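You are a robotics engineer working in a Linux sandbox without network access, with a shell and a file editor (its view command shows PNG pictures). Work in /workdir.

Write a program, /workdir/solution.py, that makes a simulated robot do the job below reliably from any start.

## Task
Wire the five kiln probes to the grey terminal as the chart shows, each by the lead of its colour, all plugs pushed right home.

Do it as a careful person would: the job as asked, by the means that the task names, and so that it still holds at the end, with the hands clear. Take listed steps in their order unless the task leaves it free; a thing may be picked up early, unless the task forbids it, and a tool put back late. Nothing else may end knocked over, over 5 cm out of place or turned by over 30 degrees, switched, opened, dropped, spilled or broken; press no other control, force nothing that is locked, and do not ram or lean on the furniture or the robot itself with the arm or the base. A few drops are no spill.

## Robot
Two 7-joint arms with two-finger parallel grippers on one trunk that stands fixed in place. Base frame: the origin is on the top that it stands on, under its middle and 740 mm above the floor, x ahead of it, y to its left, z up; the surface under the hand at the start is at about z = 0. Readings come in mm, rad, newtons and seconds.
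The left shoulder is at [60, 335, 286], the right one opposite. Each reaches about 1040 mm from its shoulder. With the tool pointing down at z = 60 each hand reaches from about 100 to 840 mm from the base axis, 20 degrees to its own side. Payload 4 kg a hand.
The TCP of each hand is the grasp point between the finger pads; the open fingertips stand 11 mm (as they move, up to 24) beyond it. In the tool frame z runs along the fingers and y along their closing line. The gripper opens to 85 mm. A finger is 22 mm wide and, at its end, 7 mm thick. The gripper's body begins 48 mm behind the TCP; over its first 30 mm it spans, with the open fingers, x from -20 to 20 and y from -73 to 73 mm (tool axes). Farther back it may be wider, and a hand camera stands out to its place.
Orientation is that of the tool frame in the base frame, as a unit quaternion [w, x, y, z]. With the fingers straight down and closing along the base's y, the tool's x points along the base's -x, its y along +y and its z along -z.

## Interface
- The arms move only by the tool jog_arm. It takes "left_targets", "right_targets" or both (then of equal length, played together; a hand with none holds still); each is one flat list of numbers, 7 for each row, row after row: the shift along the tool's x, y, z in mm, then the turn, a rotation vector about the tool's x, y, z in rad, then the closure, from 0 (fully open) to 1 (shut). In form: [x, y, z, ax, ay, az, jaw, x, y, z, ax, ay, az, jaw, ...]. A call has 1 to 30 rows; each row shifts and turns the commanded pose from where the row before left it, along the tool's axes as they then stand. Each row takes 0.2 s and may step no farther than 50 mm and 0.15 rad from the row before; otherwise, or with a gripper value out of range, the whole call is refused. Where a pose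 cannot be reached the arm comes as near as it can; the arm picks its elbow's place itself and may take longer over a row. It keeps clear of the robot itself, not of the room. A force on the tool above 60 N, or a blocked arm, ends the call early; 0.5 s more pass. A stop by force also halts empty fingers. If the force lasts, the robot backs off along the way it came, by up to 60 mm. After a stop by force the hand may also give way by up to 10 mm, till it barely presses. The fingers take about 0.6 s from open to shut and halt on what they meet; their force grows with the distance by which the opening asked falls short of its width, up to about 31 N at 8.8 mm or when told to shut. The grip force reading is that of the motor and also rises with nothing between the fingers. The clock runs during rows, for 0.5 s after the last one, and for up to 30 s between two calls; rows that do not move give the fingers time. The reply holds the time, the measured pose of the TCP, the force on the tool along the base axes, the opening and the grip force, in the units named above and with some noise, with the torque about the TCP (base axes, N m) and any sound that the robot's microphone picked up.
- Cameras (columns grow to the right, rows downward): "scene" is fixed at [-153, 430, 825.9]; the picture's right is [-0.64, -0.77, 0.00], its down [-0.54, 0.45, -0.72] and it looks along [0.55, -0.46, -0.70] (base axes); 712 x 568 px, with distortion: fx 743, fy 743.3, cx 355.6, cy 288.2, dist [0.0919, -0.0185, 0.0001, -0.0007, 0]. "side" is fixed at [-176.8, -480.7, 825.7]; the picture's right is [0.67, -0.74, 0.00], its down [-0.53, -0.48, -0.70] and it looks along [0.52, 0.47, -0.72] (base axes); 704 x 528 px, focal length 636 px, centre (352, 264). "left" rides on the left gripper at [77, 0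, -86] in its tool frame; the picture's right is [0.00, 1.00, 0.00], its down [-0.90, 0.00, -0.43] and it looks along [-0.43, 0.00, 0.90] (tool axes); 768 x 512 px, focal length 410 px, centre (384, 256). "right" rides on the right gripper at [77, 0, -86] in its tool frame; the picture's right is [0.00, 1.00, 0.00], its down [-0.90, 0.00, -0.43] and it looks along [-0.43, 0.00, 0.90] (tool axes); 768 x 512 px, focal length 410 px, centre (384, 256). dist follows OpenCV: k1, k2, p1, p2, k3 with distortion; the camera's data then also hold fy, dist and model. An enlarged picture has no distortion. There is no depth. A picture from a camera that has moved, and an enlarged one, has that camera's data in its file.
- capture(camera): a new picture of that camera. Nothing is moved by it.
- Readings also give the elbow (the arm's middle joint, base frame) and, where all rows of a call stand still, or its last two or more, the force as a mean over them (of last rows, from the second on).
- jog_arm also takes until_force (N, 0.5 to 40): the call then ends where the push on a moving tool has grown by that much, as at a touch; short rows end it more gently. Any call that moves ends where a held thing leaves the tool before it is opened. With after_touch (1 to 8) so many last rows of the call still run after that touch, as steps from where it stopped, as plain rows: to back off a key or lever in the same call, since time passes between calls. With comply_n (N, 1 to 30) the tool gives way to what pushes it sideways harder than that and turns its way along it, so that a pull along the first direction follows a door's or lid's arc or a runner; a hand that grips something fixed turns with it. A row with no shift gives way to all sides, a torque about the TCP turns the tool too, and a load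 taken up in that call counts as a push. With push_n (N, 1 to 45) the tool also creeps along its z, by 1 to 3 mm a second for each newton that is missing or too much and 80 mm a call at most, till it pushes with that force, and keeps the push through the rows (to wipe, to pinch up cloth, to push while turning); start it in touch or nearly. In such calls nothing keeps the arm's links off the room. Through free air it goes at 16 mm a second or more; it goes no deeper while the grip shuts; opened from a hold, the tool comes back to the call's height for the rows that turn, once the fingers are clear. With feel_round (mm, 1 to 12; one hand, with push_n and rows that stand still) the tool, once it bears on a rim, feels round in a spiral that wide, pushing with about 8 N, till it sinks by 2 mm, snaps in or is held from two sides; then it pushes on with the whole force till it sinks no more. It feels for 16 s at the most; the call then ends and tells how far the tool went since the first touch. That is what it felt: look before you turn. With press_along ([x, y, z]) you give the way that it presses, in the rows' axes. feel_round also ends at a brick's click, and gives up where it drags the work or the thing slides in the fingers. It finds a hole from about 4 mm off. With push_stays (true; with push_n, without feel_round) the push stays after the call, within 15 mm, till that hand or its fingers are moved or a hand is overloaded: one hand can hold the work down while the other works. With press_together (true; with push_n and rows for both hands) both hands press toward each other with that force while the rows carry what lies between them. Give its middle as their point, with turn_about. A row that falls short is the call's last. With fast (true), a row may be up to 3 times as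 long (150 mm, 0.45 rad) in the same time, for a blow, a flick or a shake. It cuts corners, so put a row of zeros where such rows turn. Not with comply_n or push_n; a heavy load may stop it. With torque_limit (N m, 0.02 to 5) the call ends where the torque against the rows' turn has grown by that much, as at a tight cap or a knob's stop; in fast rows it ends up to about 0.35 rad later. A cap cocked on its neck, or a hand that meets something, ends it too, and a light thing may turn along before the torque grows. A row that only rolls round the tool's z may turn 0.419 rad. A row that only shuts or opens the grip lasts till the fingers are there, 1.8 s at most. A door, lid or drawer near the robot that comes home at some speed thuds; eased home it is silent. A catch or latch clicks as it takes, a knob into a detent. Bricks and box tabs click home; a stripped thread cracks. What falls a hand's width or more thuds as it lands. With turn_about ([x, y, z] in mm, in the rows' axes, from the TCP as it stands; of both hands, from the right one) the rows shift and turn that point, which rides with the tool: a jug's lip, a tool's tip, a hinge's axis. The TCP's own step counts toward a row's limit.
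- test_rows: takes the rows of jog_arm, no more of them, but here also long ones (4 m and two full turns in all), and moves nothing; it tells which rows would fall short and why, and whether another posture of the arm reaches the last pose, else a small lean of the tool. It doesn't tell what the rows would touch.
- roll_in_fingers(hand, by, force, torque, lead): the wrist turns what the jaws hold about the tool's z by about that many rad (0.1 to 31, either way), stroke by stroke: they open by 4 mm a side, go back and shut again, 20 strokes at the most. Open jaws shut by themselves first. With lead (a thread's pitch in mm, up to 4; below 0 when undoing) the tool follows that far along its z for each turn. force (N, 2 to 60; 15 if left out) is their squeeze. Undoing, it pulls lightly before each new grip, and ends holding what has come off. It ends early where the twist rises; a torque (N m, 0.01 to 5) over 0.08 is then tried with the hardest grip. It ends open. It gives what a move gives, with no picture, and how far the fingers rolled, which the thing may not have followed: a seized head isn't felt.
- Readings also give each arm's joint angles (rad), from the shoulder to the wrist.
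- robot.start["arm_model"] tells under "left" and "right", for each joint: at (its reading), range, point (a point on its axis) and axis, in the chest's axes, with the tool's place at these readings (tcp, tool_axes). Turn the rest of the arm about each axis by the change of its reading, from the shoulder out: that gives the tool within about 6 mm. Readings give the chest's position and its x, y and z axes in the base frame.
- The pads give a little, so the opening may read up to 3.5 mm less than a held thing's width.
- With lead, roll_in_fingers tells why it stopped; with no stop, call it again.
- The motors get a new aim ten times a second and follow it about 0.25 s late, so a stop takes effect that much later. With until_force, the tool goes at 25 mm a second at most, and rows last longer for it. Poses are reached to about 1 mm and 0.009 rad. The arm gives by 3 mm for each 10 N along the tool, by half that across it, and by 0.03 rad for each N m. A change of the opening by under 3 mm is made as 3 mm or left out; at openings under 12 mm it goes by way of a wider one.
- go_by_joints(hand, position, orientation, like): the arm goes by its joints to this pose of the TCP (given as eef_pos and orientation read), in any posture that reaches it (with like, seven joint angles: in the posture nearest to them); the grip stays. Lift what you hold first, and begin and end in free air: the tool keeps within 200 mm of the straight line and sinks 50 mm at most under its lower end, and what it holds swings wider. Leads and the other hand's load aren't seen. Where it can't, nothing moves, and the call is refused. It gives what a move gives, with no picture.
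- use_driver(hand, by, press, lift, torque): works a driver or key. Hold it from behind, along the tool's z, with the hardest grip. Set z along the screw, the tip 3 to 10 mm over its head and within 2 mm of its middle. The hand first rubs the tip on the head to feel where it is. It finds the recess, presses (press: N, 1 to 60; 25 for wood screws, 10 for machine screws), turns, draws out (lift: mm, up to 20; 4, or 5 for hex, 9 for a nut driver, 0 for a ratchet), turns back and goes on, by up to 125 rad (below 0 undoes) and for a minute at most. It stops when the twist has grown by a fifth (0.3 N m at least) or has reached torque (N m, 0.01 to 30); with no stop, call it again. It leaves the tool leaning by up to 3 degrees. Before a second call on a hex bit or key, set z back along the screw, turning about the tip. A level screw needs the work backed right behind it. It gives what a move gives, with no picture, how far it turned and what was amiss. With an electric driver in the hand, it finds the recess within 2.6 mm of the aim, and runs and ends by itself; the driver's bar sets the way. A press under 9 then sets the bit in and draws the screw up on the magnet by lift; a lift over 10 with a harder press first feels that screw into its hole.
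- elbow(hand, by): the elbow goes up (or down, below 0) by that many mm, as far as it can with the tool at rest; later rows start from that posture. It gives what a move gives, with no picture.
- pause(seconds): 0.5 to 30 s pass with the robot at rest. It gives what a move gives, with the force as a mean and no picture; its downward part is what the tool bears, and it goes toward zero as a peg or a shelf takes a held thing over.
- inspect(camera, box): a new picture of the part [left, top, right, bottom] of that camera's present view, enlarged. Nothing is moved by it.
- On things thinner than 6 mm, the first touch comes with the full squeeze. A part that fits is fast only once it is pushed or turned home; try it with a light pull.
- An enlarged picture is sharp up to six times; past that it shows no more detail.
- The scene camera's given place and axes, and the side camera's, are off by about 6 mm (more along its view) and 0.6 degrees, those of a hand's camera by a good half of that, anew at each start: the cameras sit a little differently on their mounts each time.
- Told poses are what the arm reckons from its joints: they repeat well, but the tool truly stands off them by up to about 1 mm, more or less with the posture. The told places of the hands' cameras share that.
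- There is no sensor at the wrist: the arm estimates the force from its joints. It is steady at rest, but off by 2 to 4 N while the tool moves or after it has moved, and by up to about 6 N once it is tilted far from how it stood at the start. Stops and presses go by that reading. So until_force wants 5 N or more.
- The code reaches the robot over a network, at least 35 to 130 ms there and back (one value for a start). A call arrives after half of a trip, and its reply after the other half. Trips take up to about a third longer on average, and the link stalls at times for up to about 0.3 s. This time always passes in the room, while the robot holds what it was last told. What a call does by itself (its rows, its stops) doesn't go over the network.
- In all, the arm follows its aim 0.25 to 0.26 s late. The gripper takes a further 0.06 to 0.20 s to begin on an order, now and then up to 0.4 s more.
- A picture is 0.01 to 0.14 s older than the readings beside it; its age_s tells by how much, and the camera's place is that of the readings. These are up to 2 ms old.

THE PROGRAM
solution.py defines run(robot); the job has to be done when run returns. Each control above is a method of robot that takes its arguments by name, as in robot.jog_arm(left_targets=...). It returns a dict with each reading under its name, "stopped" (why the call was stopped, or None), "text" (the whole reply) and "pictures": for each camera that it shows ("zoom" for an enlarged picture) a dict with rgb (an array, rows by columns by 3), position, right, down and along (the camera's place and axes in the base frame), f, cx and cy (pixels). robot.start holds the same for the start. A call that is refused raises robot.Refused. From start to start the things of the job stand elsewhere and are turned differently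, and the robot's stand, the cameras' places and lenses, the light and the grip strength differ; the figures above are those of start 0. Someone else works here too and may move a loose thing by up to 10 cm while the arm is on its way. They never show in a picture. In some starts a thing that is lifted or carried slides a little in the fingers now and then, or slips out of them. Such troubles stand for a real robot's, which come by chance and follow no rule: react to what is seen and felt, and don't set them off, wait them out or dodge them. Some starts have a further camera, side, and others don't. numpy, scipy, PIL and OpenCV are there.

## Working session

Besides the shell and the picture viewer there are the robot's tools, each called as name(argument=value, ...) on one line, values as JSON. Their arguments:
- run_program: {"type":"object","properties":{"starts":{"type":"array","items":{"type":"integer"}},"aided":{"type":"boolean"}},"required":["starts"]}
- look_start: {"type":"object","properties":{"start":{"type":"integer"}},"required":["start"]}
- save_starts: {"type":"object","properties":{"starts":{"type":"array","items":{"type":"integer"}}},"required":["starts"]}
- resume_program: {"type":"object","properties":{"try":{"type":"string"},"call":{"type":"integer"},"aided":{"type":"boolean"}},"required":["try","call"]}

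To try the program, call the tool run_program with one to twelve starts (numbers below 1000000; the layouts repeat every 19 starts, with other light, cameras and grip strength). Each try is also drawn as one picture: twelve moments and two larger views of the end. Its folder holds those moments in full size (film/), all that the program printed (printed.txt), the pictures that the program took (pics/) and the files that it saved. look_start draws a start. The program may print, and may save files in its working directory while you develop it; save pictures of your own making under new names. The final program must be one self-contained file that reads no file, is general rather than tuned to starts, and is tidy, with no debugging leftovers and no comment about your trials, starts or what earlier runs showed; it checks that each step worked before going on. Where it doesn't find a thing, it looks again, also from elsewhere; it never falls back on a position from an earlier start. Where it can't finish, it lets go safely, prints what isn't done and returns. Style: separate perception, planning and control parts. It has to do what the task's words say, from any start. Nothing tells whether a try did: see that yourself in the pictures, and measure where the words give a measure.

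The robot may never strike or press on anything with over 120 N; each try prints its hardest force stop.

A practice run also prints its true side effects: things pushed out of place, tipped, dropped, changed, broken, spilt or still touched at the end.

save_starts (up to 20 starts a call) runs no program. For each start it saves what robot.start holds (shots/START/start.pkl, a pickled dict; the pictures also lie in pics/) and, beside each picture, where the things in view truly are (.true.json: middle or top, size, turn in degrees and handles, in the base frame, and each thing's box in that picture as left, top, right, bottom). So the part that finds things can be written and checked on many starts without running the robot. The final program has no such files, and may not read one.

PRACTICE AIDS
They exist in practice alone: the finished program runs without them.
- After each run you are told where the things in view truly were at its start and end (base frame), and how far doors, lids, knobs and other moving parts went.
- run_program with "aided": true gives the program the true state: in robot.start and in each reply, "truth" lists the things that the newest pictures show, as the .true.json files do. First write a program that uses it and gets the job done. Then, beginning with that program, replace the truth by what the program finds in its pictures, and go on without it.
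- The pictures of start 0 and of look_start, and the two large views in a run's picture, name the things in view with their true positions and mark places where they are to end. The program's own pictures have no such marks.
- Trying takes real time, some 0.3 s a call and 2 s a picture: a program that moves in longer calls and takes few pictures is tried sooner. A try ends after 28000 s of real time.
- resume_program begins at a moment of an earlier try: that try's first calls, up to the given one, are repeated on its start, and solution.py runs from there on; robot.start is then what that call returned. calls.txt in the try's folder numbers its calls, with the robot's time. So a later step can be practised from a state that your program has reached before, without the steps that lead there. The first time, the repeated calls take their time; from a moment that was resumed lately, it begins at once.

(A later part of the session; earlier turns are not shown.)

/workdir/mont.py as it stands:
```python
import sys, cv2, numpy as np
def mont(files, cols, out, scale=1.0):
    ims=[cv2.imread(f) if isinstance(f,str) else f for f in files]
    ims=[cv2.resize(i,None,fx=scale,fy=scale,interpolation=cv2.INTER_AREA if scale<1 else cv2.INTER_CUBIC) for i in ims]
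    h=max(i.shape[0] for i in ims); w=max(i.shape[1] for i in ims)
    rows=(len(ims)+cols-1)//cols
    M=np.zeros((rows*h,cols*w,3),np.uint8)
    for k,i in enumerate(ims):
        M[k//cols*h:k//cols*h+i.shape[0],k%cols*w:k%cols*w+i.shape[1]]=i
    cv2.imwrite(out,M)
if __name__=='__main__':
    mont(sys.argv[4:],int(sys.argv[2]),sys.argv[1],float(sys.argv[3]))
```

View /workdir/view/a.png

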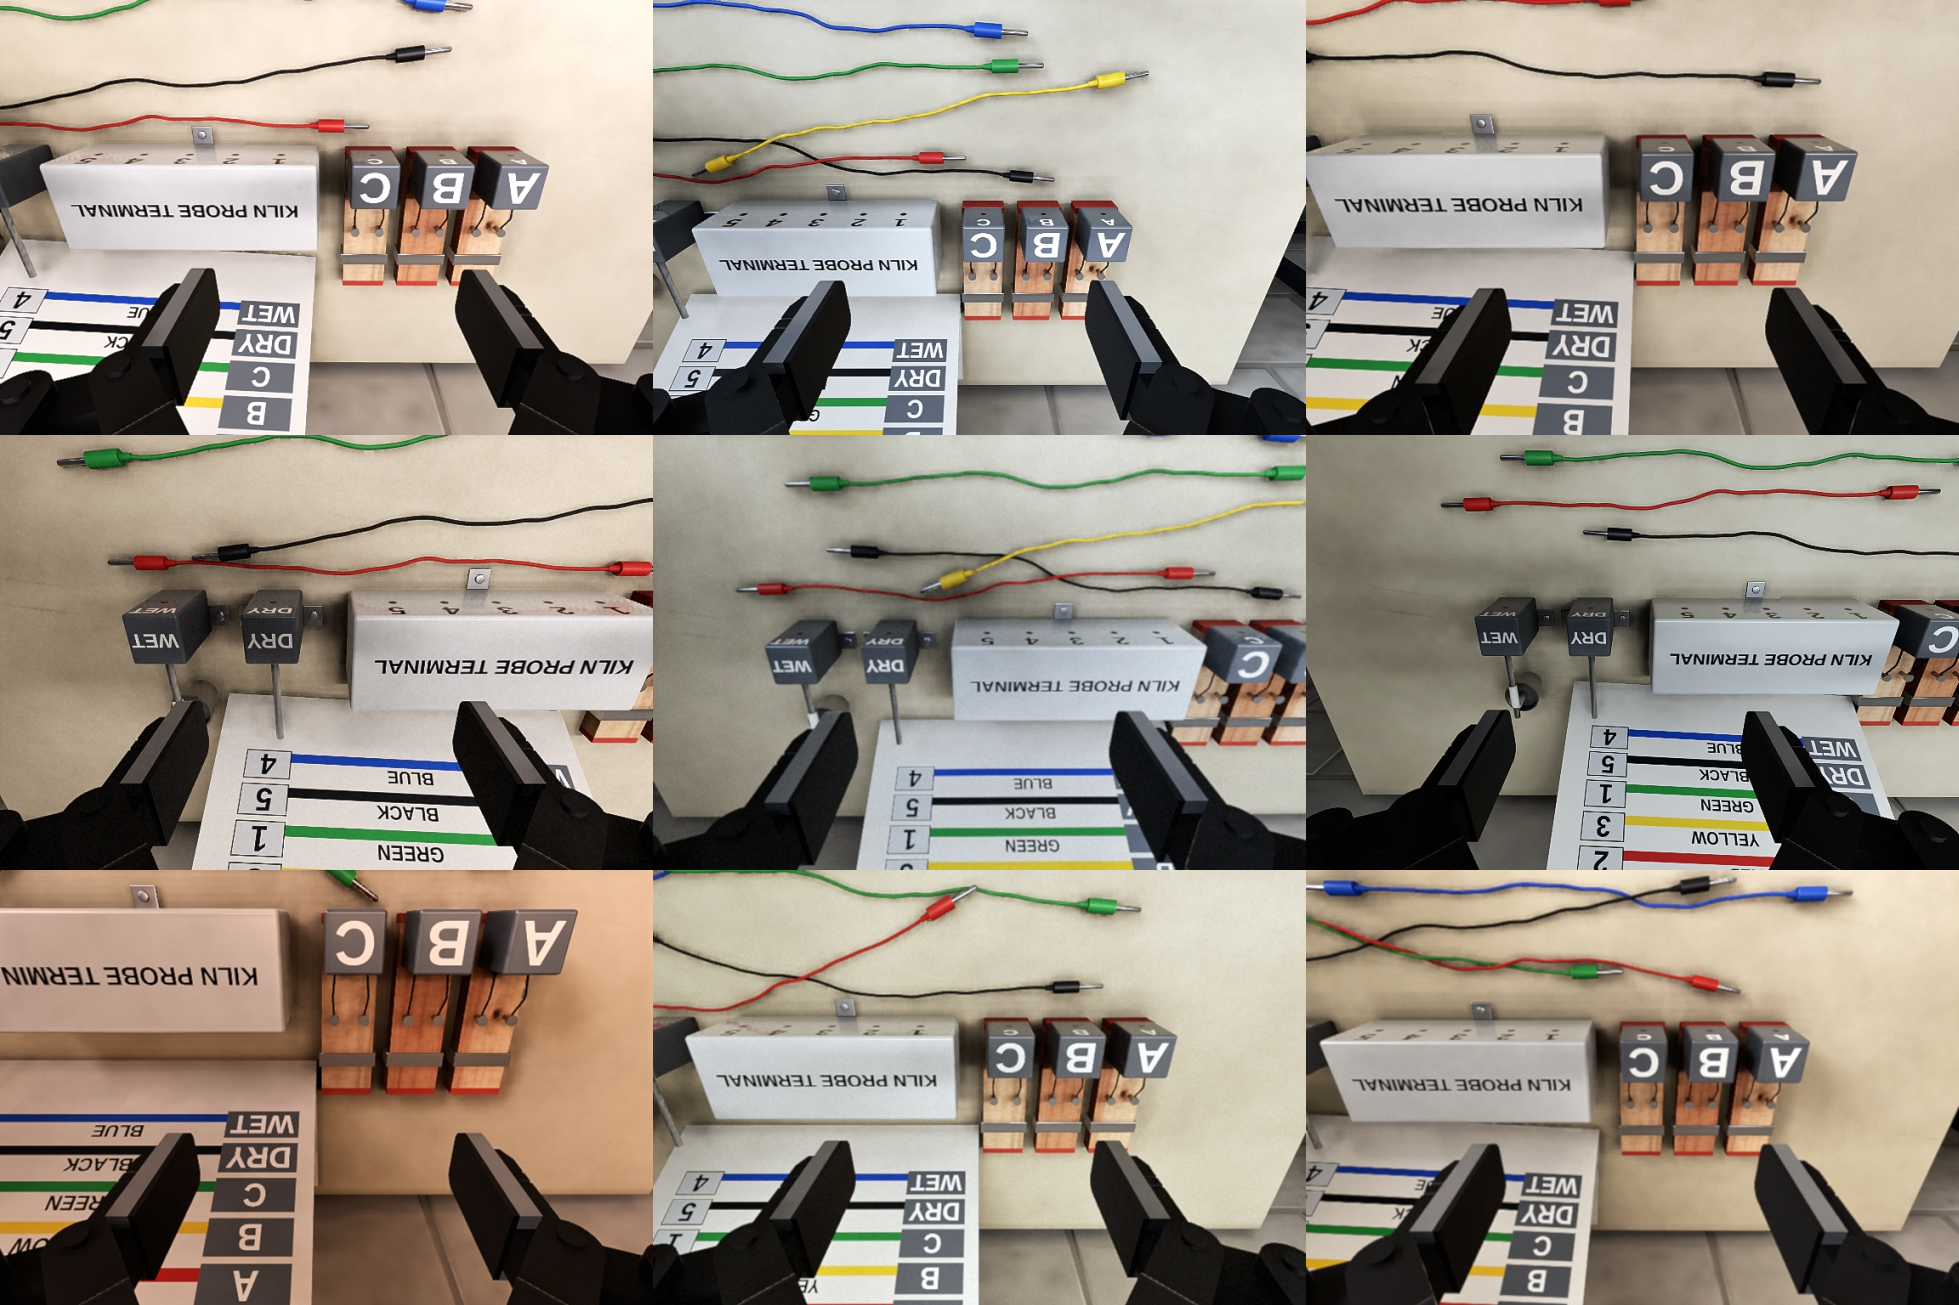

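```bash
cd /workdir; cat > lib0.py <<'E'
import time, pickle
import numpy as np, cv2
from scipy.spatial.transform import Rotation as Rot

def quat_R(q):
    return Rot.from_quat([q[1],q[2],q[3],q[0]]).as_matrix()
R0=np.diag([-1.,1,-1])
def toolR(yaw=0,pitch=0,roll=0):
    # yaw about base z; pitch>0: fingers lean to point forward
    return Rot.from_euler('z',yaw,degrees=True).as_matrix()@Rot.from_euler('y',-pitch,degrees=True).as_matrix()@Rot.from_euler('x',roll,degrees=True).as_matrix()@R0
class Arms:
    def __init__(s,robot):
        s.r=robot; s.last=robot.start
        s.p={h:np.array(s.last[h+'_eef_pos'],float) for h in('left','right')}
        s.R={h:quat_R(s.last[h+'_orientation']) for h in('left','right')}
        s.jaw={'left':0.,'right':0.}
        s.n=0
    def rows(s,h,p,R,jaw,n):
        p0,Ra=s.p[h],s.R[h]
        rv=Rot.from_matrix(Ra.T@R).as_rotvec()/n
        out=[];Rc=Ra.copy()
        for i in range(n):
            out.append([*(Rc.T@((p-p0)/n)),*rv,jaw]); Rc=Rc@Rot.from_rotvec(rv).as_matrix()
        return out
    def move(s,step=40,**kw):
        tg={h:kw.pop(h) for h in('left','right') if h in kw}
        n=1
        for h,t in tg.items():
            p=np.array(t[0],float);R=t[1]
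            n=max(n,int(np.ceil(np.linalg.norm(p-s.p[h])/step)),int(np.ceil(Rot.from_matrix(s.R[h].T@R).magnitude()/0.14)))
        rows={}
        for h,t in tg.items():
            if len(t)>2: s.jaw[h]=t[2]
            rows[h]=s.rows(h,np.array(t[0],float),t[1],s.jaw[h],n)
            s.p[h]=np.array(t[0],float); s.R[h]=t[1]
        for i in range(0,n,30):
            t0=time.time()
            r=s.r.jog_arm(**{h+'_targets':[float(x) for row in rows[h][i:i+30] for x in row] for h in rows},**kw)
            s.last=r
            print('move',n,'rows real',round(time.time()-t0,1),'t',r['time_s'],'stopped',r['stopped'],list(r.get('pictures',{})))
            for h in tg: print('   ',h,np.round(s.p[h],1),r[h+'_eef_pos'],r[h+'_orientation'],'F',r[h+'_force'],'op',r[h+'_opening'],r[h+'_grasp_force'],r[h+'_joint angles'])
            if r['stopped']:
                for h in tg:
                    s.p[h]=np.array(r[h+'_eef_pos'],float); s.R[h]=quat_R(r[h+'_orientation'])
                break
        return r
    def pic(s,cam,name,box=None):
        t0=time.time()
        r=s.r.capture(camera=cam) if box is None else s.r.inspect(camera=cam,box=box)
        p=r['pictures'][cam if box is None else 'zoom']
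        print('pic',name,round(time.time()-t0,1),p['rgb'].shape,p['f'],p['cx'],p['cy'],r.get('time_s'))
        pickle.dump(r,open(name+'.pkl','wb'))
        cv2.imwrite(name+'.png',p['rgb'][...,::-1])
        return p
E
cat lib0.py > solution.py; cat >> solution.py <<'E'
def run(robot):
    A=Arms(robot)
    r=A.move(left=([250,150,330],toolR(0,0)),right=([250,-150,330],toolR(0,0)))
    print(r['text'])
    A.pic('left','a_l');A.pic('right','a_r')
    A.move(left=([350,200,200],toolR(0,20)),right=([350,-200,200],toolR(0,20)))
    A.pic('left','b_l');A.pic('right','b_r')
    A.move(left=([380,200,100],toolR(0,35)),right=([380,-200,100],toolR(0,35)))
    A.pic('left','c_l');A.pic('right','c_r')
    A.pic('left','c_lz',[256,100,512,270])
    A.move(left=([380,30,100],toolR(0,35)),right=([380,-250,100],toolR(0,35)))
    A.pic('left','d_l');A.pic('right','d_r')
    A.pic('left','d_lz',[256,100,512,270])
    A.move(left=([334,242,100],toolR(90,0)),right=([339,-278,100],toolR(-90,0)))
    A.pic('left','e_l');A.pic('right','e_r')
    A.pic('left','e_lz',[284,150,484,350])
    A.move(left=([334,242,200],toolR(0,0)),right=([400,-50,300],toolR(0,35)))
    A.pic('right','f_r')
E
```

```text
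(no output)
```

run_program(starts=[0], aided=true)

```text
start 0: the program ran to its end; ended at 15 s after 20 calls; force stops 0; side effects: none; picture: runs/002_start0/film.png
truly, at the start (base frame, mm): red lead middle [337.0, -18.0, 3.0]; red plug middle [334.0, 242.0, 7.0], turned 1.0 degrees; red plug middle [339.0, -278.0, 7.0], turned -180.0 degrees; yellow lead middle [165.0, -3.0, 3.0]; yellow plug middle [143.0, 256.0, 7.0], turned -176.0 degrees; yellow plug middle [188.0, -262.0, 7.0], turned 5.0 degrees; green lead middle [295.0, -13.0, 3.0]; green plug middle [288.0, 247.0, 7.0], turned -179.0 degrees; green plug middle [302.0, -273.0, 7.0], turned 2.0 degrees; black lead middle [417.0, -31.0, 3.0]; black plug middle [425.0, 229.0, 7.0], turned 178.0 degrees; black plug middle [412.0, -291.0, 7.0], turned -1.0 degrees; blue lead middle [267.0, -135.0, 3.0]; blue plug middle [242.0, 123.0, 7.0], turned 6.0 degrees; blue plug middle [291.0, -394.0, 7.0], turned -175.0 degrees; wiring chart middle [715.0, -57.0, 133.0], turned -90.0 degrees
truly, at the end (base frame, mm): red lead middle [337.0, -18.0, 3.0]; red plug middle [334.0, 242.0, 7.0], turned 1.0 degrees; red plug middle [339.0, -278.0, 7.0], turned -180.0 degrees; yellow lead middle [165.0, -3.0, 3.0]; yellow plug middle [143.0, 256.0, 7.0], turned -176.0 degrees; yellow plug middle [188.0, -262.0, 7.0], turned 5.0 degrees; green lead middle [295.0, -13.0, 3.0]; green plug middle [288.0, 247.0, 7.0], turned -179.0 degrees; green plug middle [302.0, -273.0, 7.0], turned 2.0 degrees; black lead middle [417.0, -31.0, 3.0]; black plug middle [425.0, 229.0, 7.0], turned 178.0 degrees; black plug middle [412.0, -291.0, 7.0], turned -1.0 degrees; blue lead middle [267.0, -135.0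, 3.0]; blue plug middle [242.0, 123.0, 7.0], turned 6.0 degrees; blue plug middle [291.0, -394.0, 7.0], turned -175.0 degrees; wiring chart middle [715.0, -57.0, 133.0], turned -90.0 degrees
256.0 None
pic a_r 1.1 (512, 768, 3) 409.6 384.0 256.0 None
move 5 rows real 1.9 t 4.2 stopped None []
    left [350. 200. 200.] [350.7, 199.9, 199.7] [0.172, -0.002, 0.985, -0.001] F [-1.0, 2.2, -0.4] op 85.1 0.0 [-0.094, 0.017, -0.698, 2.314, 0.391, 0.56, 2.231]
    right [ 350. -200.  200.] [349.5, -199.8, 199.8] [0.171, 0.0, 0.985, -0.001] F [-0.5, 0.6, 1.0] op 85.1 0.0 [-1.218, -0.103, -1.676, 2.304, 0.108, 0.524, 2.581]
pic b_l 1.3 (512, 768, 3) 409.6 384.0 256.0 None
pic b_r 1.2 (512, 768, 3) 409.6 384.0 256.0 None
move 3 rows real 2.3 t 6.8 stopped None []
    left [380. 200. 100.] [368.9, 199.9, 137.6] [0.253, 0.001, 0.967, 0.0] F [0.1, 2.9, -1.2] op 85.1 0.0 [0.042, 0.295, -0.771, 2.529, 1.597, 0.543, 0.908]
    right [ 380. -200.  100.] [368.6, -199.6, 137.4] [0.251, 0.001, 0.968, 0.0] F [-0.3, 0.6, 0.4] op 85.1 0.1 [-1.794, -0.295, -2.218, 2.527, -0.117, -0.021, 2.758]
pic c_l 1.8 (512, 768, 3) 409.6 384.0 256.0 None
pic c_r 1.0 (512, 768, 3) 409.6 384.0 256.0 None
pic c_lz 1.0 (512, 768, 3) 1228.7 384.0 469.0 None
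move 5 rows real 1.1 t 8.1 stopped None []
    left [380.  30. 100.] [368.7, 165.4, 137.6] [0.253, 0.002, 0.967, 0.0] F [-1.1, 1.5, 1.1] op 85.1 0.1 [0.157, 0.346, -0.796, 2.463, 1.492, 0.632, 0.911]
    right [ 380. -250.  100.] [369.0, -201.8, 138.1] [0.251, 0.0, 0.968, 0.001] F [-0.7, 0.5, -0.7] op 85.1 0.2 [-1.81, -0.288, -2.225, 2.529, -0.11, -0.024, 2.763]
pic d_l 1.2 (512, 768, 3) 409.6 384.0 256.0 None
pic d_r 1.0 (512, 768, 3) 409.6 384.0 256.0 None
pic d_lz 0.9 (512, 768, 3) 1228.7 384.0 469.0 None
move 12 rows real 2.7 t 11.6 stopped None []
    left [334. 242. 100.] [322.7, 377.4, 142.0] [0.033, 0.707, -0.706, -0.033] F [0.6, 0.9, -1.5] op 85.1 0.0 [-0.744, 0.319, -0.707, 2.208, 0.291, 0.806, 1.405]
    right [ 339. -278.  100.] [329.0, -229.9, 142.2] [-0.036, 0.706, 0.706, -0.035] F [-0.2, 1.8, -0.9] op 85.1 0.0 [-2.007, -0.52, -1.936, 2.143, -0.583, 0.997, 1.99]
pic e_l 1.2 (512, 768, 3) 409.6 384.0 256.0 None
pic e_r 1.1 (512, 768, 3) 409.6 384.0 256.0 None
pic e_lz 1.4 (512, 768, 3) 1048.5 384.0 271.4 None
move 12 rows real 3.6 t 15.1 stopped None []
    left [334. 242. 200.] [332.7, 378.1, 241.3] [-0.049, 0.002, 0.999, -0.001] F [0.8, 1.8, -1.6] op 85.1 0.1 [-1.251, 0.321, -1.349, 1.983, 0.325, 1.204, 2.909]
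    right [400. -50. 300.] [409.3, -0.8, 335.0] [0.252, -0.001, 0.968, -0.001] F [0.6, 0.6, -1.0] op 85.1 0.2 [-1.346, -0.367, -2.005, 1.646, 0.012, 0.951, 2.386]
pic f_r 1.3 (512, 768, 3) 409.6 384.0 256.0 None
```

```bash
cd /workdir; ls runs/002_start0 runs/002_start0/*/; head -40 runs/002_start0/printed.txt; cat runs/002_start0/calls.txt | cut -c1-200
```

```text
runs/002_start0:
a_l.pkl
a_l.png
a_r.pkl
a_r.png
b_l.pkl
b_l.png
b_r.pkl
b_r.png
c_l.pkl
c_l.png
c_lz.pkl
c_lz.png
c_r.pkl
c_r.png
calls.txt
d_l.pkl
d_l.png
d_lz.pkl
d_lz.png
d_r.pkl
d_r.png
e_l.pkl
e_l.png
e_lz.pkl
e_lz.png
e_r.pkl
e_r.png
f_r.pkl
f_r.png
film
film.png
pics
printed.txt
solution.py

runs/002_start0/film/:
00_0s.png
01_0s.png
02_7s.png
03_7s.png
04_7s.png
05_7s.png
06_12s.png
07_12s.png
08_12s.png
09_12s.png
10_15s.png
11_15s.png

runs/002_start0/pics/:
000_left.json
000_left.png
000_right.json
000_right.png
000_scene.json
000_scene.png
000_side.json
000_side.png
002_left.json
002_left.png
003_right.json
003_right.png
005_left.json
005_left.png
006_right.json
006_right.png
009_left.json
009_left.png
010_right.json
010_right.png
011_zoom.json
011_zoom.png
013_left.json
013_left.png
014_right.json
014_right.png
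015_zoom.json
015_zoom.png
017_left.json
017_left.png
018_right.json
018_right.png
020_zoom.json
020_zoom.png
022_right.json
022_right.png
move 5 rows real 2.2 t 2.0 stopped None []
    left [250. 150. 330.] [248.9, 150.3, 329.5] [0.001, 0.0, 1.0, 0.0] F [1.8, 2.7, 1.1] op 85.1 0.1 [-0.042, -0.129, -0.681, 1.874, -0.082, 1.368, 2.522]
    right [ 250. -150.  330.] [249.3, -149.7, 330.4] [0.003, 0.0, 1.0, -0.001] F [-0.5, 0.4, -0.9] op 85.1 0.1 [-0.634, -0.265, -1.058, 1.864, -0.232, 1.41, 2.768]
time_s: 2.0
left_eef_pos: [248.9, 150.3, 329.5]
left_orientation: [0.001, 0.0, 1.0, 0.0]
left_force: [1.8, 2.7, 1.1]
left_torque: [-0.35, 0.26, 0.14]
left_opening: 85.1
left_grasp_force: 0.1
left_joint angles: [-0.042, -0.129, -0.681, 1.874, -0.082, 1.368, 2.522]
left_elbow: [1.0, 333.9, 703.1]
right_eef_pos: [249.3, -149.7, 330.4]
right_orientation: [0.003, 0.0, 1.0, -0.001]
right_force: [-0.5, 0.4, -0.9]
right_torque: [-0.05, -0.13, 0.06]
right_opening: 85.1
right_grasp_force: 0.1
right_joint angles: [-0.634, -0.265, -1.058, 1.864, -0.232, 1.41, 2.768]
right_elbow: [-39.1, -268.1, 690.0]
left joints allow a turn about the tool's z of: [0.524, -6.283]
right joints allow a turn about the tool's z of: [6.283, -0.349]
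chest position: [-0.1, -0.1, 285.8]
chest axes: [[1.0, 0.0, 0.0], [0.0, 1.0, 0.0], [0.0, 0.0, 1.0]]
pic a_l 1.3 (512, 768, 3) 409.6 384.0 256.0 None
pic a_r 1.1 (512, 768, 3) 409.6 384.0 256.0 None
move 5 rows real 1.9 t 4.2 stopped None []
    left [350. 200. 200.] [350.7, 199.9, 199.7] [0.172, -0.002, 0.985, -0.001] F [-1.0, 2.2, -0.4] op 85.1 0.0 [-0.094, 0.017, -0.698, 2.314, 0.391, 0.56, 2.231]
    right [ 350. -200.  200.] [349.5, -199.8, 199.8] [0.171, 0.0, 0.985, -0.001] F [-0.5, 0.6, 1.0] op 85.1 0.0 [-1.218, -0.103, -1.676, 2.304, 0.108, 0.524, 2.581]
pic b_l 1.3 (512, 768, 3) 409.6 384.0 256.0 None
pic b_r 1.2 (512, 768, 3) 409.6 384.0 256.0 None
move 3 rows real 2.3 t 6.8 stopped None []
    left [380. 200. 100.] [368.9, 199.9, 137.6] [0.253, 0.001, 0.967, 0.0] F [0.1, 2.9, -1.2] op 85.1 0.0 [0.042, 0.295, -0.771, 2.529, 1.597, 0.543, 0.908]
    right [ 380. -200.  100.] [368.6, -199.6, 137.4] [0.251, 0.001, 0.968, 0.0] F [-0.3, 0.6, 0.4] op 85.1 0.1 [-1.794, -0.295, -2.218, 2.527, -0.117, -0.021, 2.758]
pic c_l 1.8 (512, 768, 3) 409.6 384.0 256.0 None
pic c_r 1.0 (512, 768, 3) 409.6 384.0 256.0 None
pic c_lz 1.0 (512, 768, 3) 1228.7 384.0 469.0 None
move 5 rows real 1.1 t 8.1 stopped None []
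    left [380.  30. 100.] [368.7, 165.4, 137.6] [0.253, 0.002, 0.967, 0.0] F [-1.1, 1.5, 1.1] op 85.1 0.1 [0.157, 0.346, -0.796, 2.463, 1.492, 0.632, 0.911]
    right [ 380. -250.  100.] [369.0, -201.8, 138.1] [0.251, 0.0, 0.968, 0.001] F [-0.7, 0.5, -0.7] op 85.1 0.2 [-1.81, -0.288, -2.225, 2.529, -0.11, -0.024, 2.763]
1 2.0 s jog_arm
2 2.1 s capture
3 2.3 s capture
4 4.2 s jog_arm
5 4.3 s capture
6 4.5 s capture
7 6.8 s jog_arm
8 6.9 s capture
9 7.0 s capture
10 7.2 s inspect
11 8.1 s jog_arm
12 8.2 s capture
13 8.3 s capture
14 8.6 s inspect
15 11.6 s jog_arm
16 11.7 s capture
17 11.8 s capture
18 12.0 s inspect
19 15.1 s jog_arm
20 15.2 s capture
```

View /workdir/runs/002_start0/film.png

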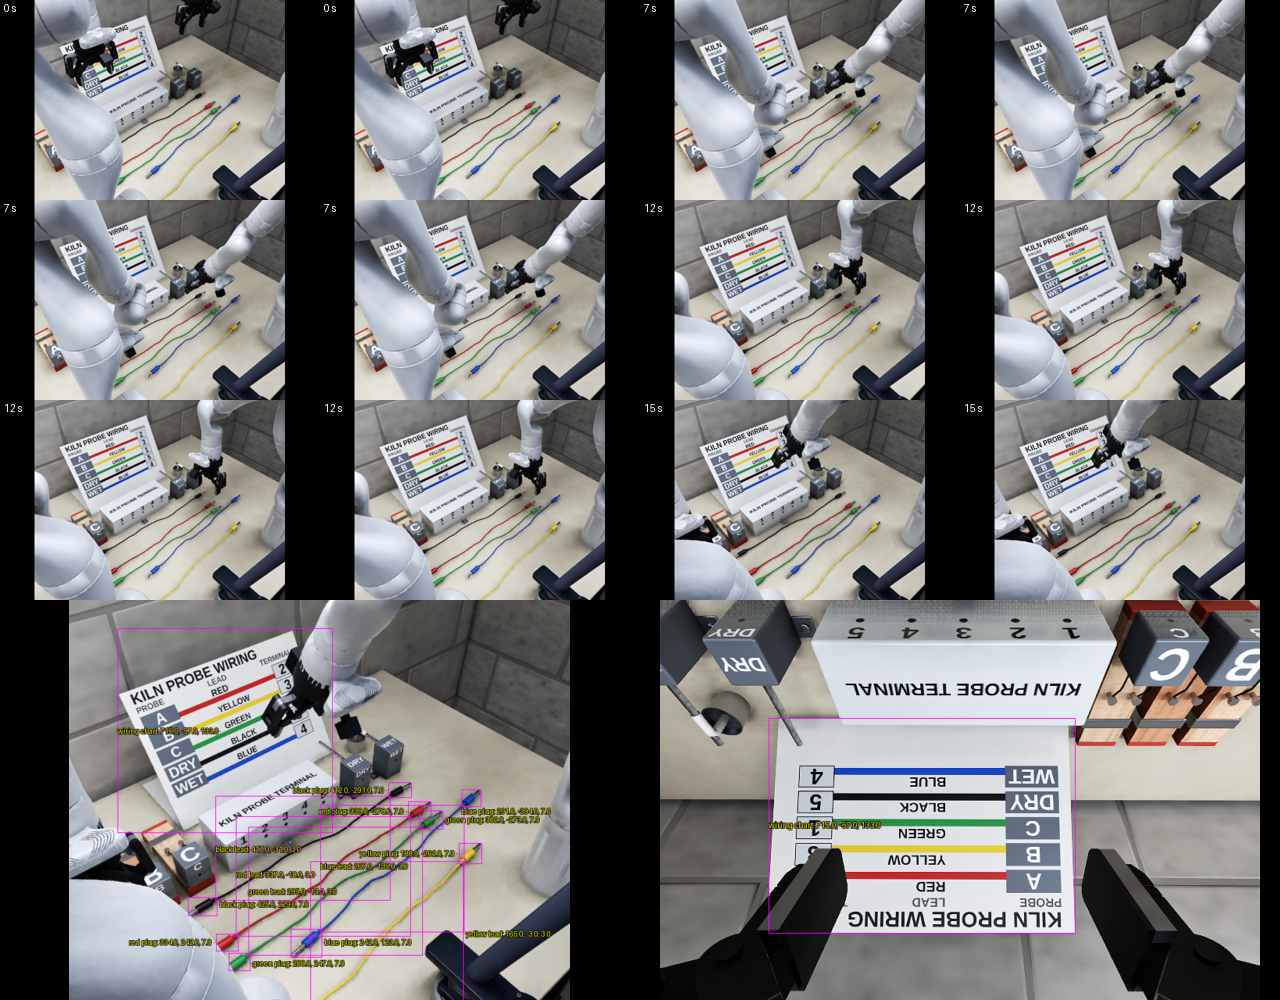

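```bash
cd /workdir; R=runs/002_start0; python3 mont.py view/a.png 2 1 $R/{a_l,a_r,b_l,b_r,c_l,c_r}.png;  python3 mont.py view/b.png 2 1 $R/{c_lz,d_lz,e_l,e_r,e_lz,f_r}.png
```

```text
(no output)
```

View /workdir/view/a.png

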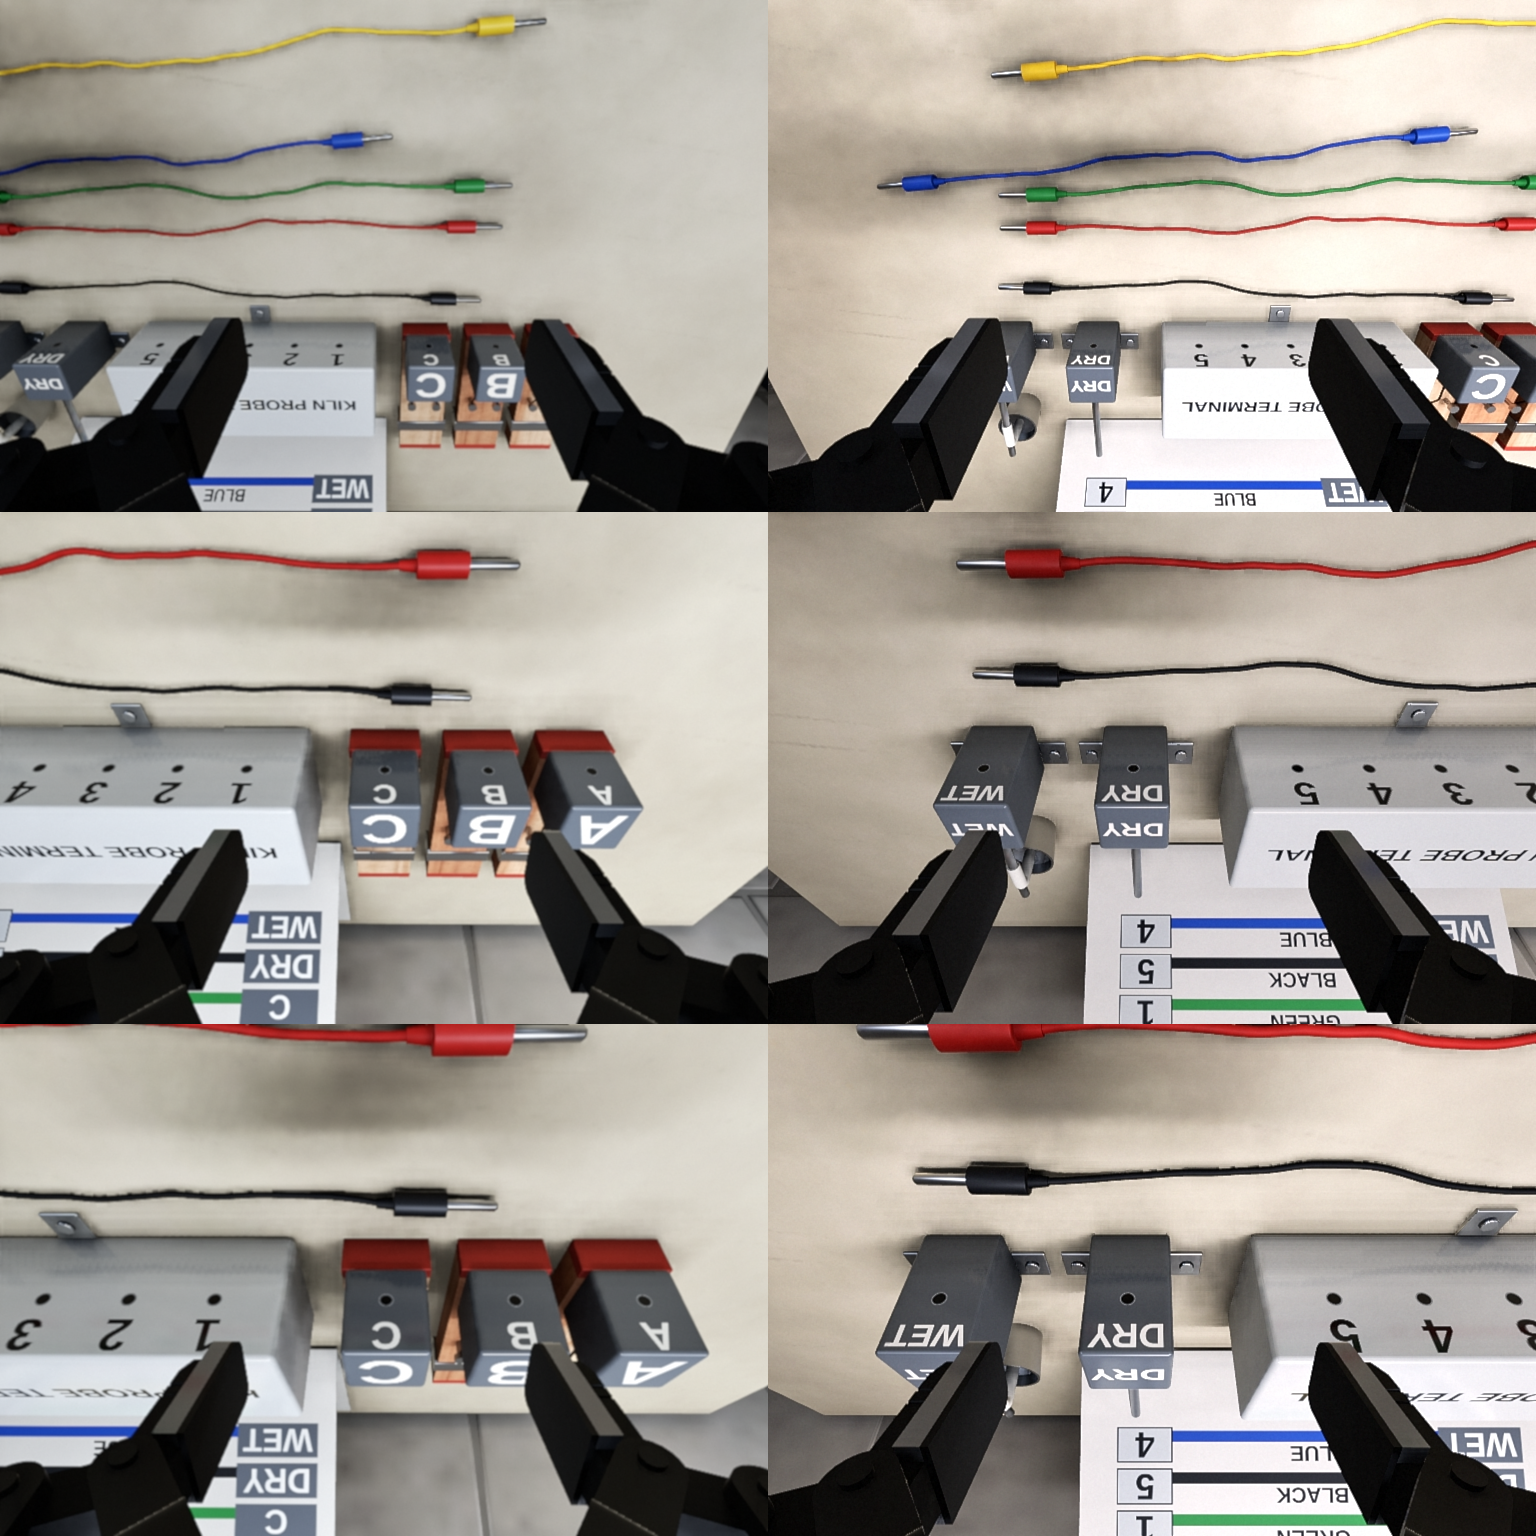

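View /workdir/view/b.png

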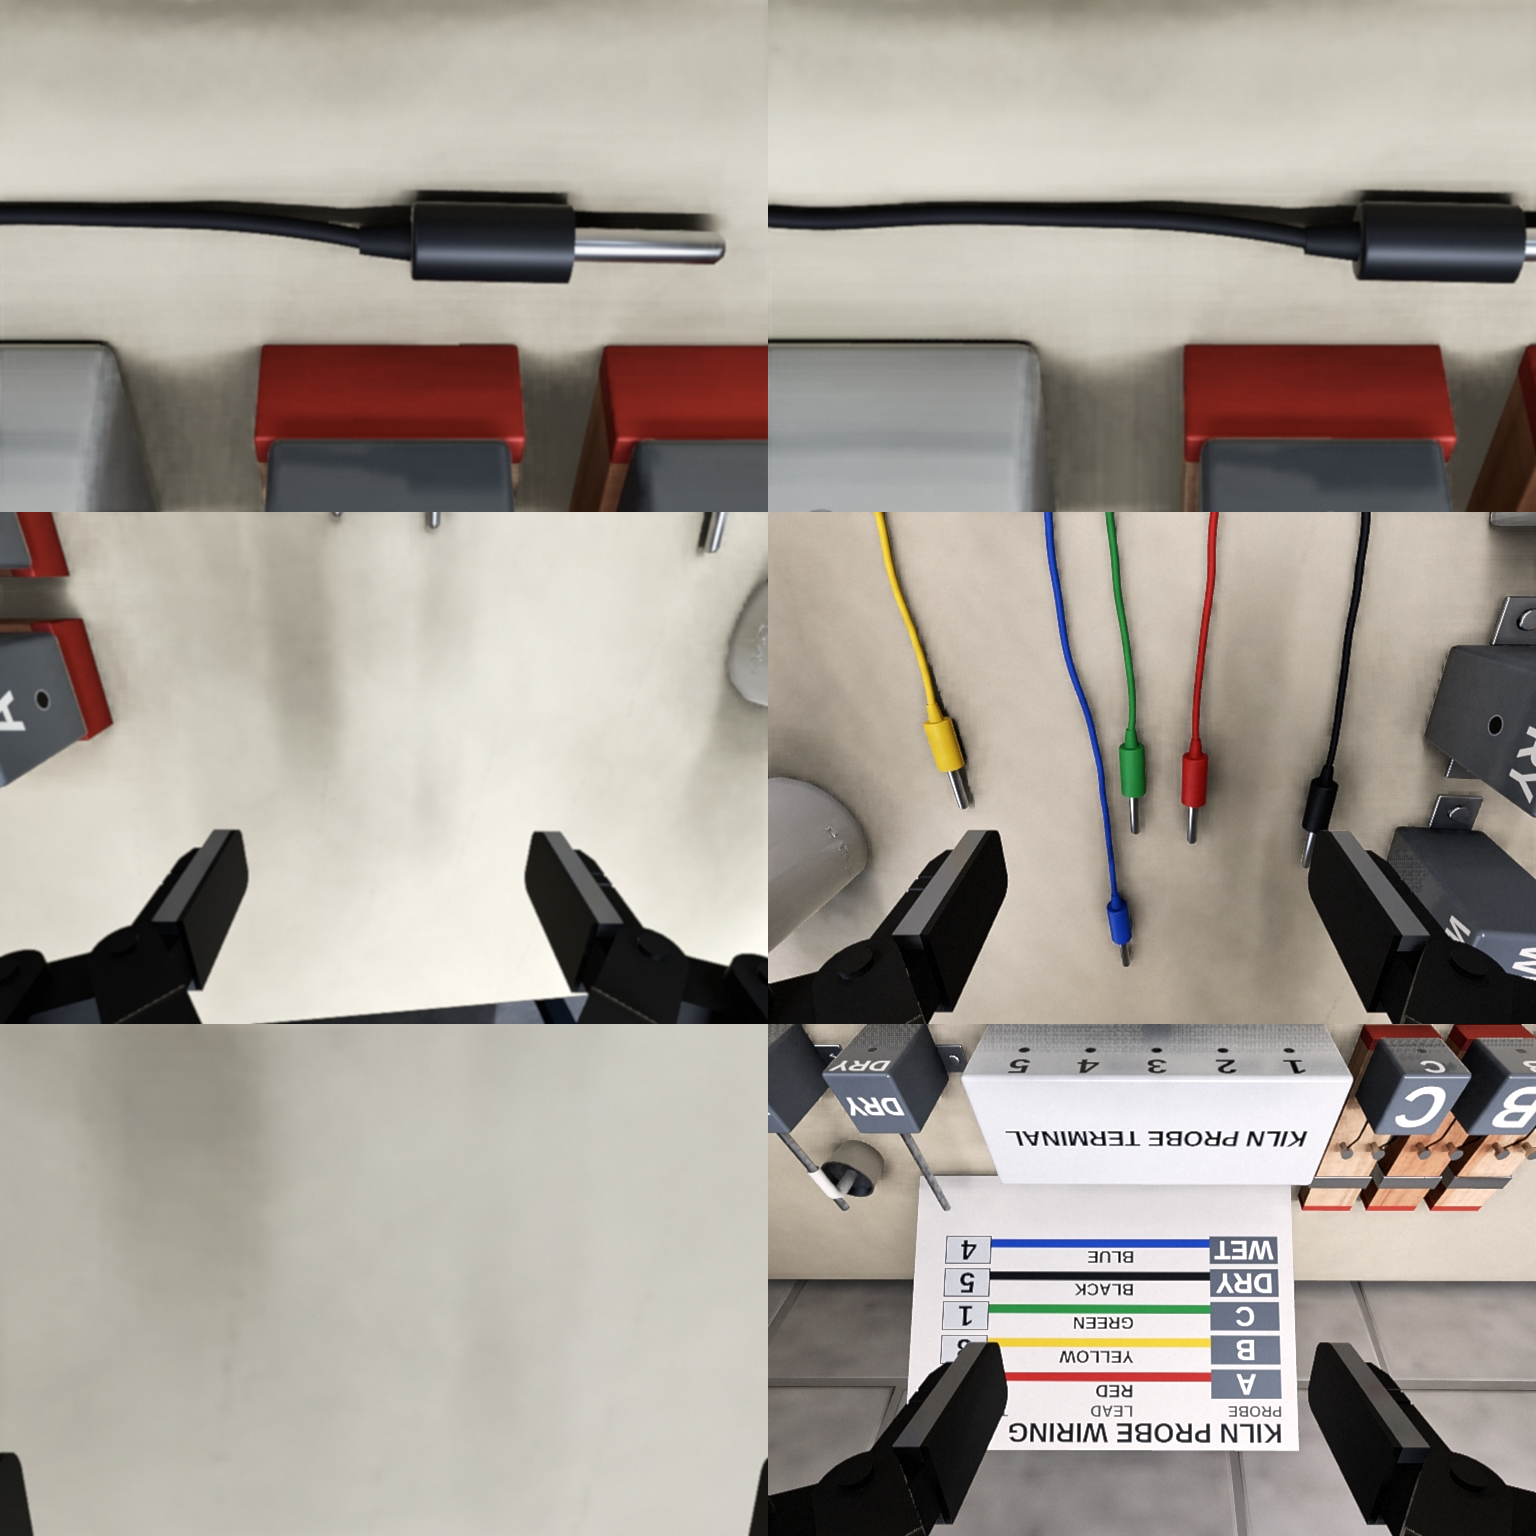

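```bash
cd /workdir; cat > geo.py <<'E'
import pickle, numpy as np, cv2
class Cam:
    def __init__(s,p):
        s.rgb=p['rgb']; s.o=np.array(p['position'],float); s.R=np.array([p['right'],p['down'],p['along']],float); s.f=p['f']; s.c=np.array([p['cx'],p['cy']])
    def ray(s,uv):
        d=np.r_[(np.array(uv,float)-s.c)/s.f,1]@s.R
        return d/np.linalg.norm(d)
    def proj(s,P):
        q=(np.array(P,float)-s.o)@s.R.T
        return q[...,:2]/q[...,2:]*s.f+s.c
    def onplane(s,uv,ax,v):
        d=s.ray(uv); return s.o+d*(v-s.o[ax])/d[ax]
def load(f):
    r=pickle.load(open(f,'rb')); return Cam(list(r['pictures'].values())[0])
def tri(obs):
    A=np.zeros((3,3));b=np.zeros(3)
    for c,uv in obs:
        d=c.ray(uv);M=np.eye(3)-np.outer(d,d);A+=M;b+=M@c.o
    P=np.linalg.solve(A,b)
    return P,[np.round(c.proj(P)-uv,1) for c,uv in obs]
E
python3 - <<'E'
from geo import *
R='runs/002_start0/'
C={n:load(R+n+'.pkl') for n in 'a_l a_r b_l b_r c_l c_r d_l f_r c_lz e_r'.split()}
print(pickle.load(open(R+'c_lz.pkl','rb'))['text'], pickle.load(open(R+'c_lz.pkl','rb')).keys())
def cen(c,uv,r=8):
    g=c.rgb.astype(float).mean(2); u,v=map(int,uv); w=g[v-r:v+r+1,u-r:u+r+1]
    m=np.clip((np.median(w)+w.min())/2-w,0,None); yy,xx=np.mgrid[-r:r+1,-r:r+1]
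    return np.array([u+(m*xx).sum()/m.sum()+.5,v+(m*yy).sum()/m.sum()+.5])
O={'1':[('a_l',(337,345)),('b_l',(246,257)),('c_l',(214,275)),('f_r',(521,26))],
'2':[('a_l',(293,345)),('b_l',(177,257)),('c_l',(128,275)),('f_r',(455,26)),('b_r',(743,256))],
'3':[('b_l',(109,256)),('c_l',(42,275)),('f_r',(388,26)),('b_r',(672,256)),('c_r',(745,275))],
'4':[('b_l',(40,256)),('f_r',(322,26)),('b_r',(601,256)),('c_r',(656,275))],
'5':[('a_l',(160,344)),('f_r',(256,26)),('b_r',(529,256)),('c_r',(567,275))],
'C':[('b_l',(385,258)),('c_l',(386,276)),('a_l',(427,346))],
'B':[('b_l',(488,258)),('c_l',(514,276)),('a_l',(493,346))],
'A':[('b_l',(592,259)),('c_l',(643,276))],
'DRY':[('b_r',(365,256)),('c_r',(359,275)),('e_r',(727,212))],
'WET':[('b_r',(215,256)),('c_r',(171,274))]}
for k,o in O.items():
    P,e=tri([(C[n],cen(C[n],uv,6)) for n,uv in o]); print(k,P.round(1),e, [C[n].onplane(cen(C[n],uv,6),2,50).round(1) for n,uv in o])
c=C['c_lz']
for uv in [(360,240),(412,242),(573,244),(725,248),(490,203),(490,281),(650,227),(650,262),(100,203),(100,223)]: print(c.onplane(uv,2,7.5).round(1))
c=C['f_r']
x=tri([(C[n],cen(C[n],uv,6)) for n,uv in O['3']])[0][0]
for uv in [(195,52),(585,52)]: print('top corner',c.onplane(uv,0,x))
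c=C['c_l']
for uv in [(300,331),(380,332),(345,248),(430,248),(343,335),(428,335),(300,215),(380,217)]: print('corner',c.onplane(uv,0,x))
c=C['c_r']
for uv in [(315,328),(403,328),(360,211)]: print('corner',c.onplane(uv,0,x))
E
```

```text
3.00 times; it has an f, cx and cy of its own dict_keys(['stopped', 'text', '3.00 times; it has an f, cx and cy of its own', 'truth', 'pictures'])
1 [454.3 103.   50.7] [array([ 1.7, -0.8]), array([-0.6, -1.5]), array([-2.8,  0.5]), array([-0.5,  2.9])] [array([455.9, 101. ,  50. ]), array([456.6, 102.7,  50. ]), array([455. , 104.1,  50. ]), array([452.5, 103. ,  50. ])]
2 [454.4  53.7  50.4] [array([ 1.9, -0.7]), array([-1.1, -1.5]), array([-4.2,  0.5]), array([1.1, 2.8]), array([-1.7,  0. ])] [array([455.8,  51.5,  50. ]), array([456.4,  53.6,  50. ]), array([454.6,  55.9,  50. ]), array([452.6,  52.6,  50. ]), array([454.9,  55.5,  50. ])]
3 [454.8   4.9  49.6] [array([-0.5, -1.7]), array([-4. , -0.1]), array([2.9, 2.9]), array([-0.2, -0.5]), array([-1.9, -0.1])] [array([456.1,   4.8,  50. ]), array([454.3,   7.7,  50. ]), array([452.5,   2.5,  50. ]), array([454.9,   4.8,  50. ]), array([454.2,   5.3,  50. ])]
4 [454.6 -45.9  49.6] [array([-3.3, -1.7]), array([2.7, 2.5]), array([-0.2, -0.7]), array([-1.2,  0.3])] [array([455.9, -44.1,  50. ]), array([452.5, -47.8,  50. ]), array([454.9, -45.9,  50. ]), array([453.6, -46. ,  50. ])]
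5 [453.3 -96.9  50.9] [array([-0.8, -0.9]), array([1.4, 1.7]), array([ 0.3, -0.6]), array([-0.4,  0.6])] [array([455.2, -96.9,  50. ]), array([452.5, -97.9,  50. ]), array([454.9, -96.5,  50. ]), array([454. , -96.2,  50. ])]
C [458.  200.7  48.4] [array([-0.3, -0.5]), array([-0.8, -0.1]), array([0.7, 0.4])] [array([456.9, 200.9,  50. ]), array([455.6, 201.1,  50. ]), array([456.2, 199.7,  50. ])]
B [457.6 274.7  49.2] [array([-0.4, -0.5]), array([-0.1,  0.2]), array([0.4, 0.2])] [array([457.3, 274.8,  50. ]), array([456. , 274.2,  50. ]), array([456.7, 274.1,  50. ])]
A [460.5 350.7  47.5] [array([-0.1,  0.1]), array([ 0.2, -0.1])] [array([457.8, 348.9,  50. ]), array([456.5, 347.6,  50. ])]
DRY [ 474.3 -214.2   35.1] [array([-0. ,  4.2]), array([ 0.3, -2.4]), array([-5.1, -0.6])] [array([ 454.8, -213. ,   50. ]), array([ 454.1, -212.9,   50. ]), array([ 465.8, -209.6,   50. ])]
WET [ 456.6 -320.6   48.1] [array([-0.2, -0.1]), array([0.2, 0.1])] [array([ 454.8, -319.4,   50. ]), array([ 453.6, -318.9,   50. ])]
[421.7 195.6   7.5]
[422.2 205.3   7.5]
[422.8 235.4   7.5]
[423.9 264.    7.5]
[412.6 219.2   7.5]
[432.6 220.6   7.5]
[418.5 249.    7.5]
[427.5 250.6   7.5]
[412.5 149.    7.5]
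[417.3 148.1   7.5]
top corner [ 454.82062842 -136.43750638   83.14806338]
top corner [454.82062842 143.08311126  82.36217153]
corner [454.82062842 156.54585194  83.93169923]
corner [454.82062842 197.86512613  84.51304815]
corner [454.82062842 176.84834517  30.68588802]
corner [454.82062842 227.1128994   30.73759799]
corner [454.82062842 178.8864113   86.17051041]
corner [454.82062842 222.49859215  86.19303621]
corner [454.82062842 147.15981834   4.90216284]
corner [454.82062842 197.41059013   6.61556126]
corner [ 454.82062842 -235.07620081   82.21217987]
corner [ 454.82062842 -189.29030384   82.22550914]
corner [ 454.82062842 -214.41769029    1.0809106 ]
```

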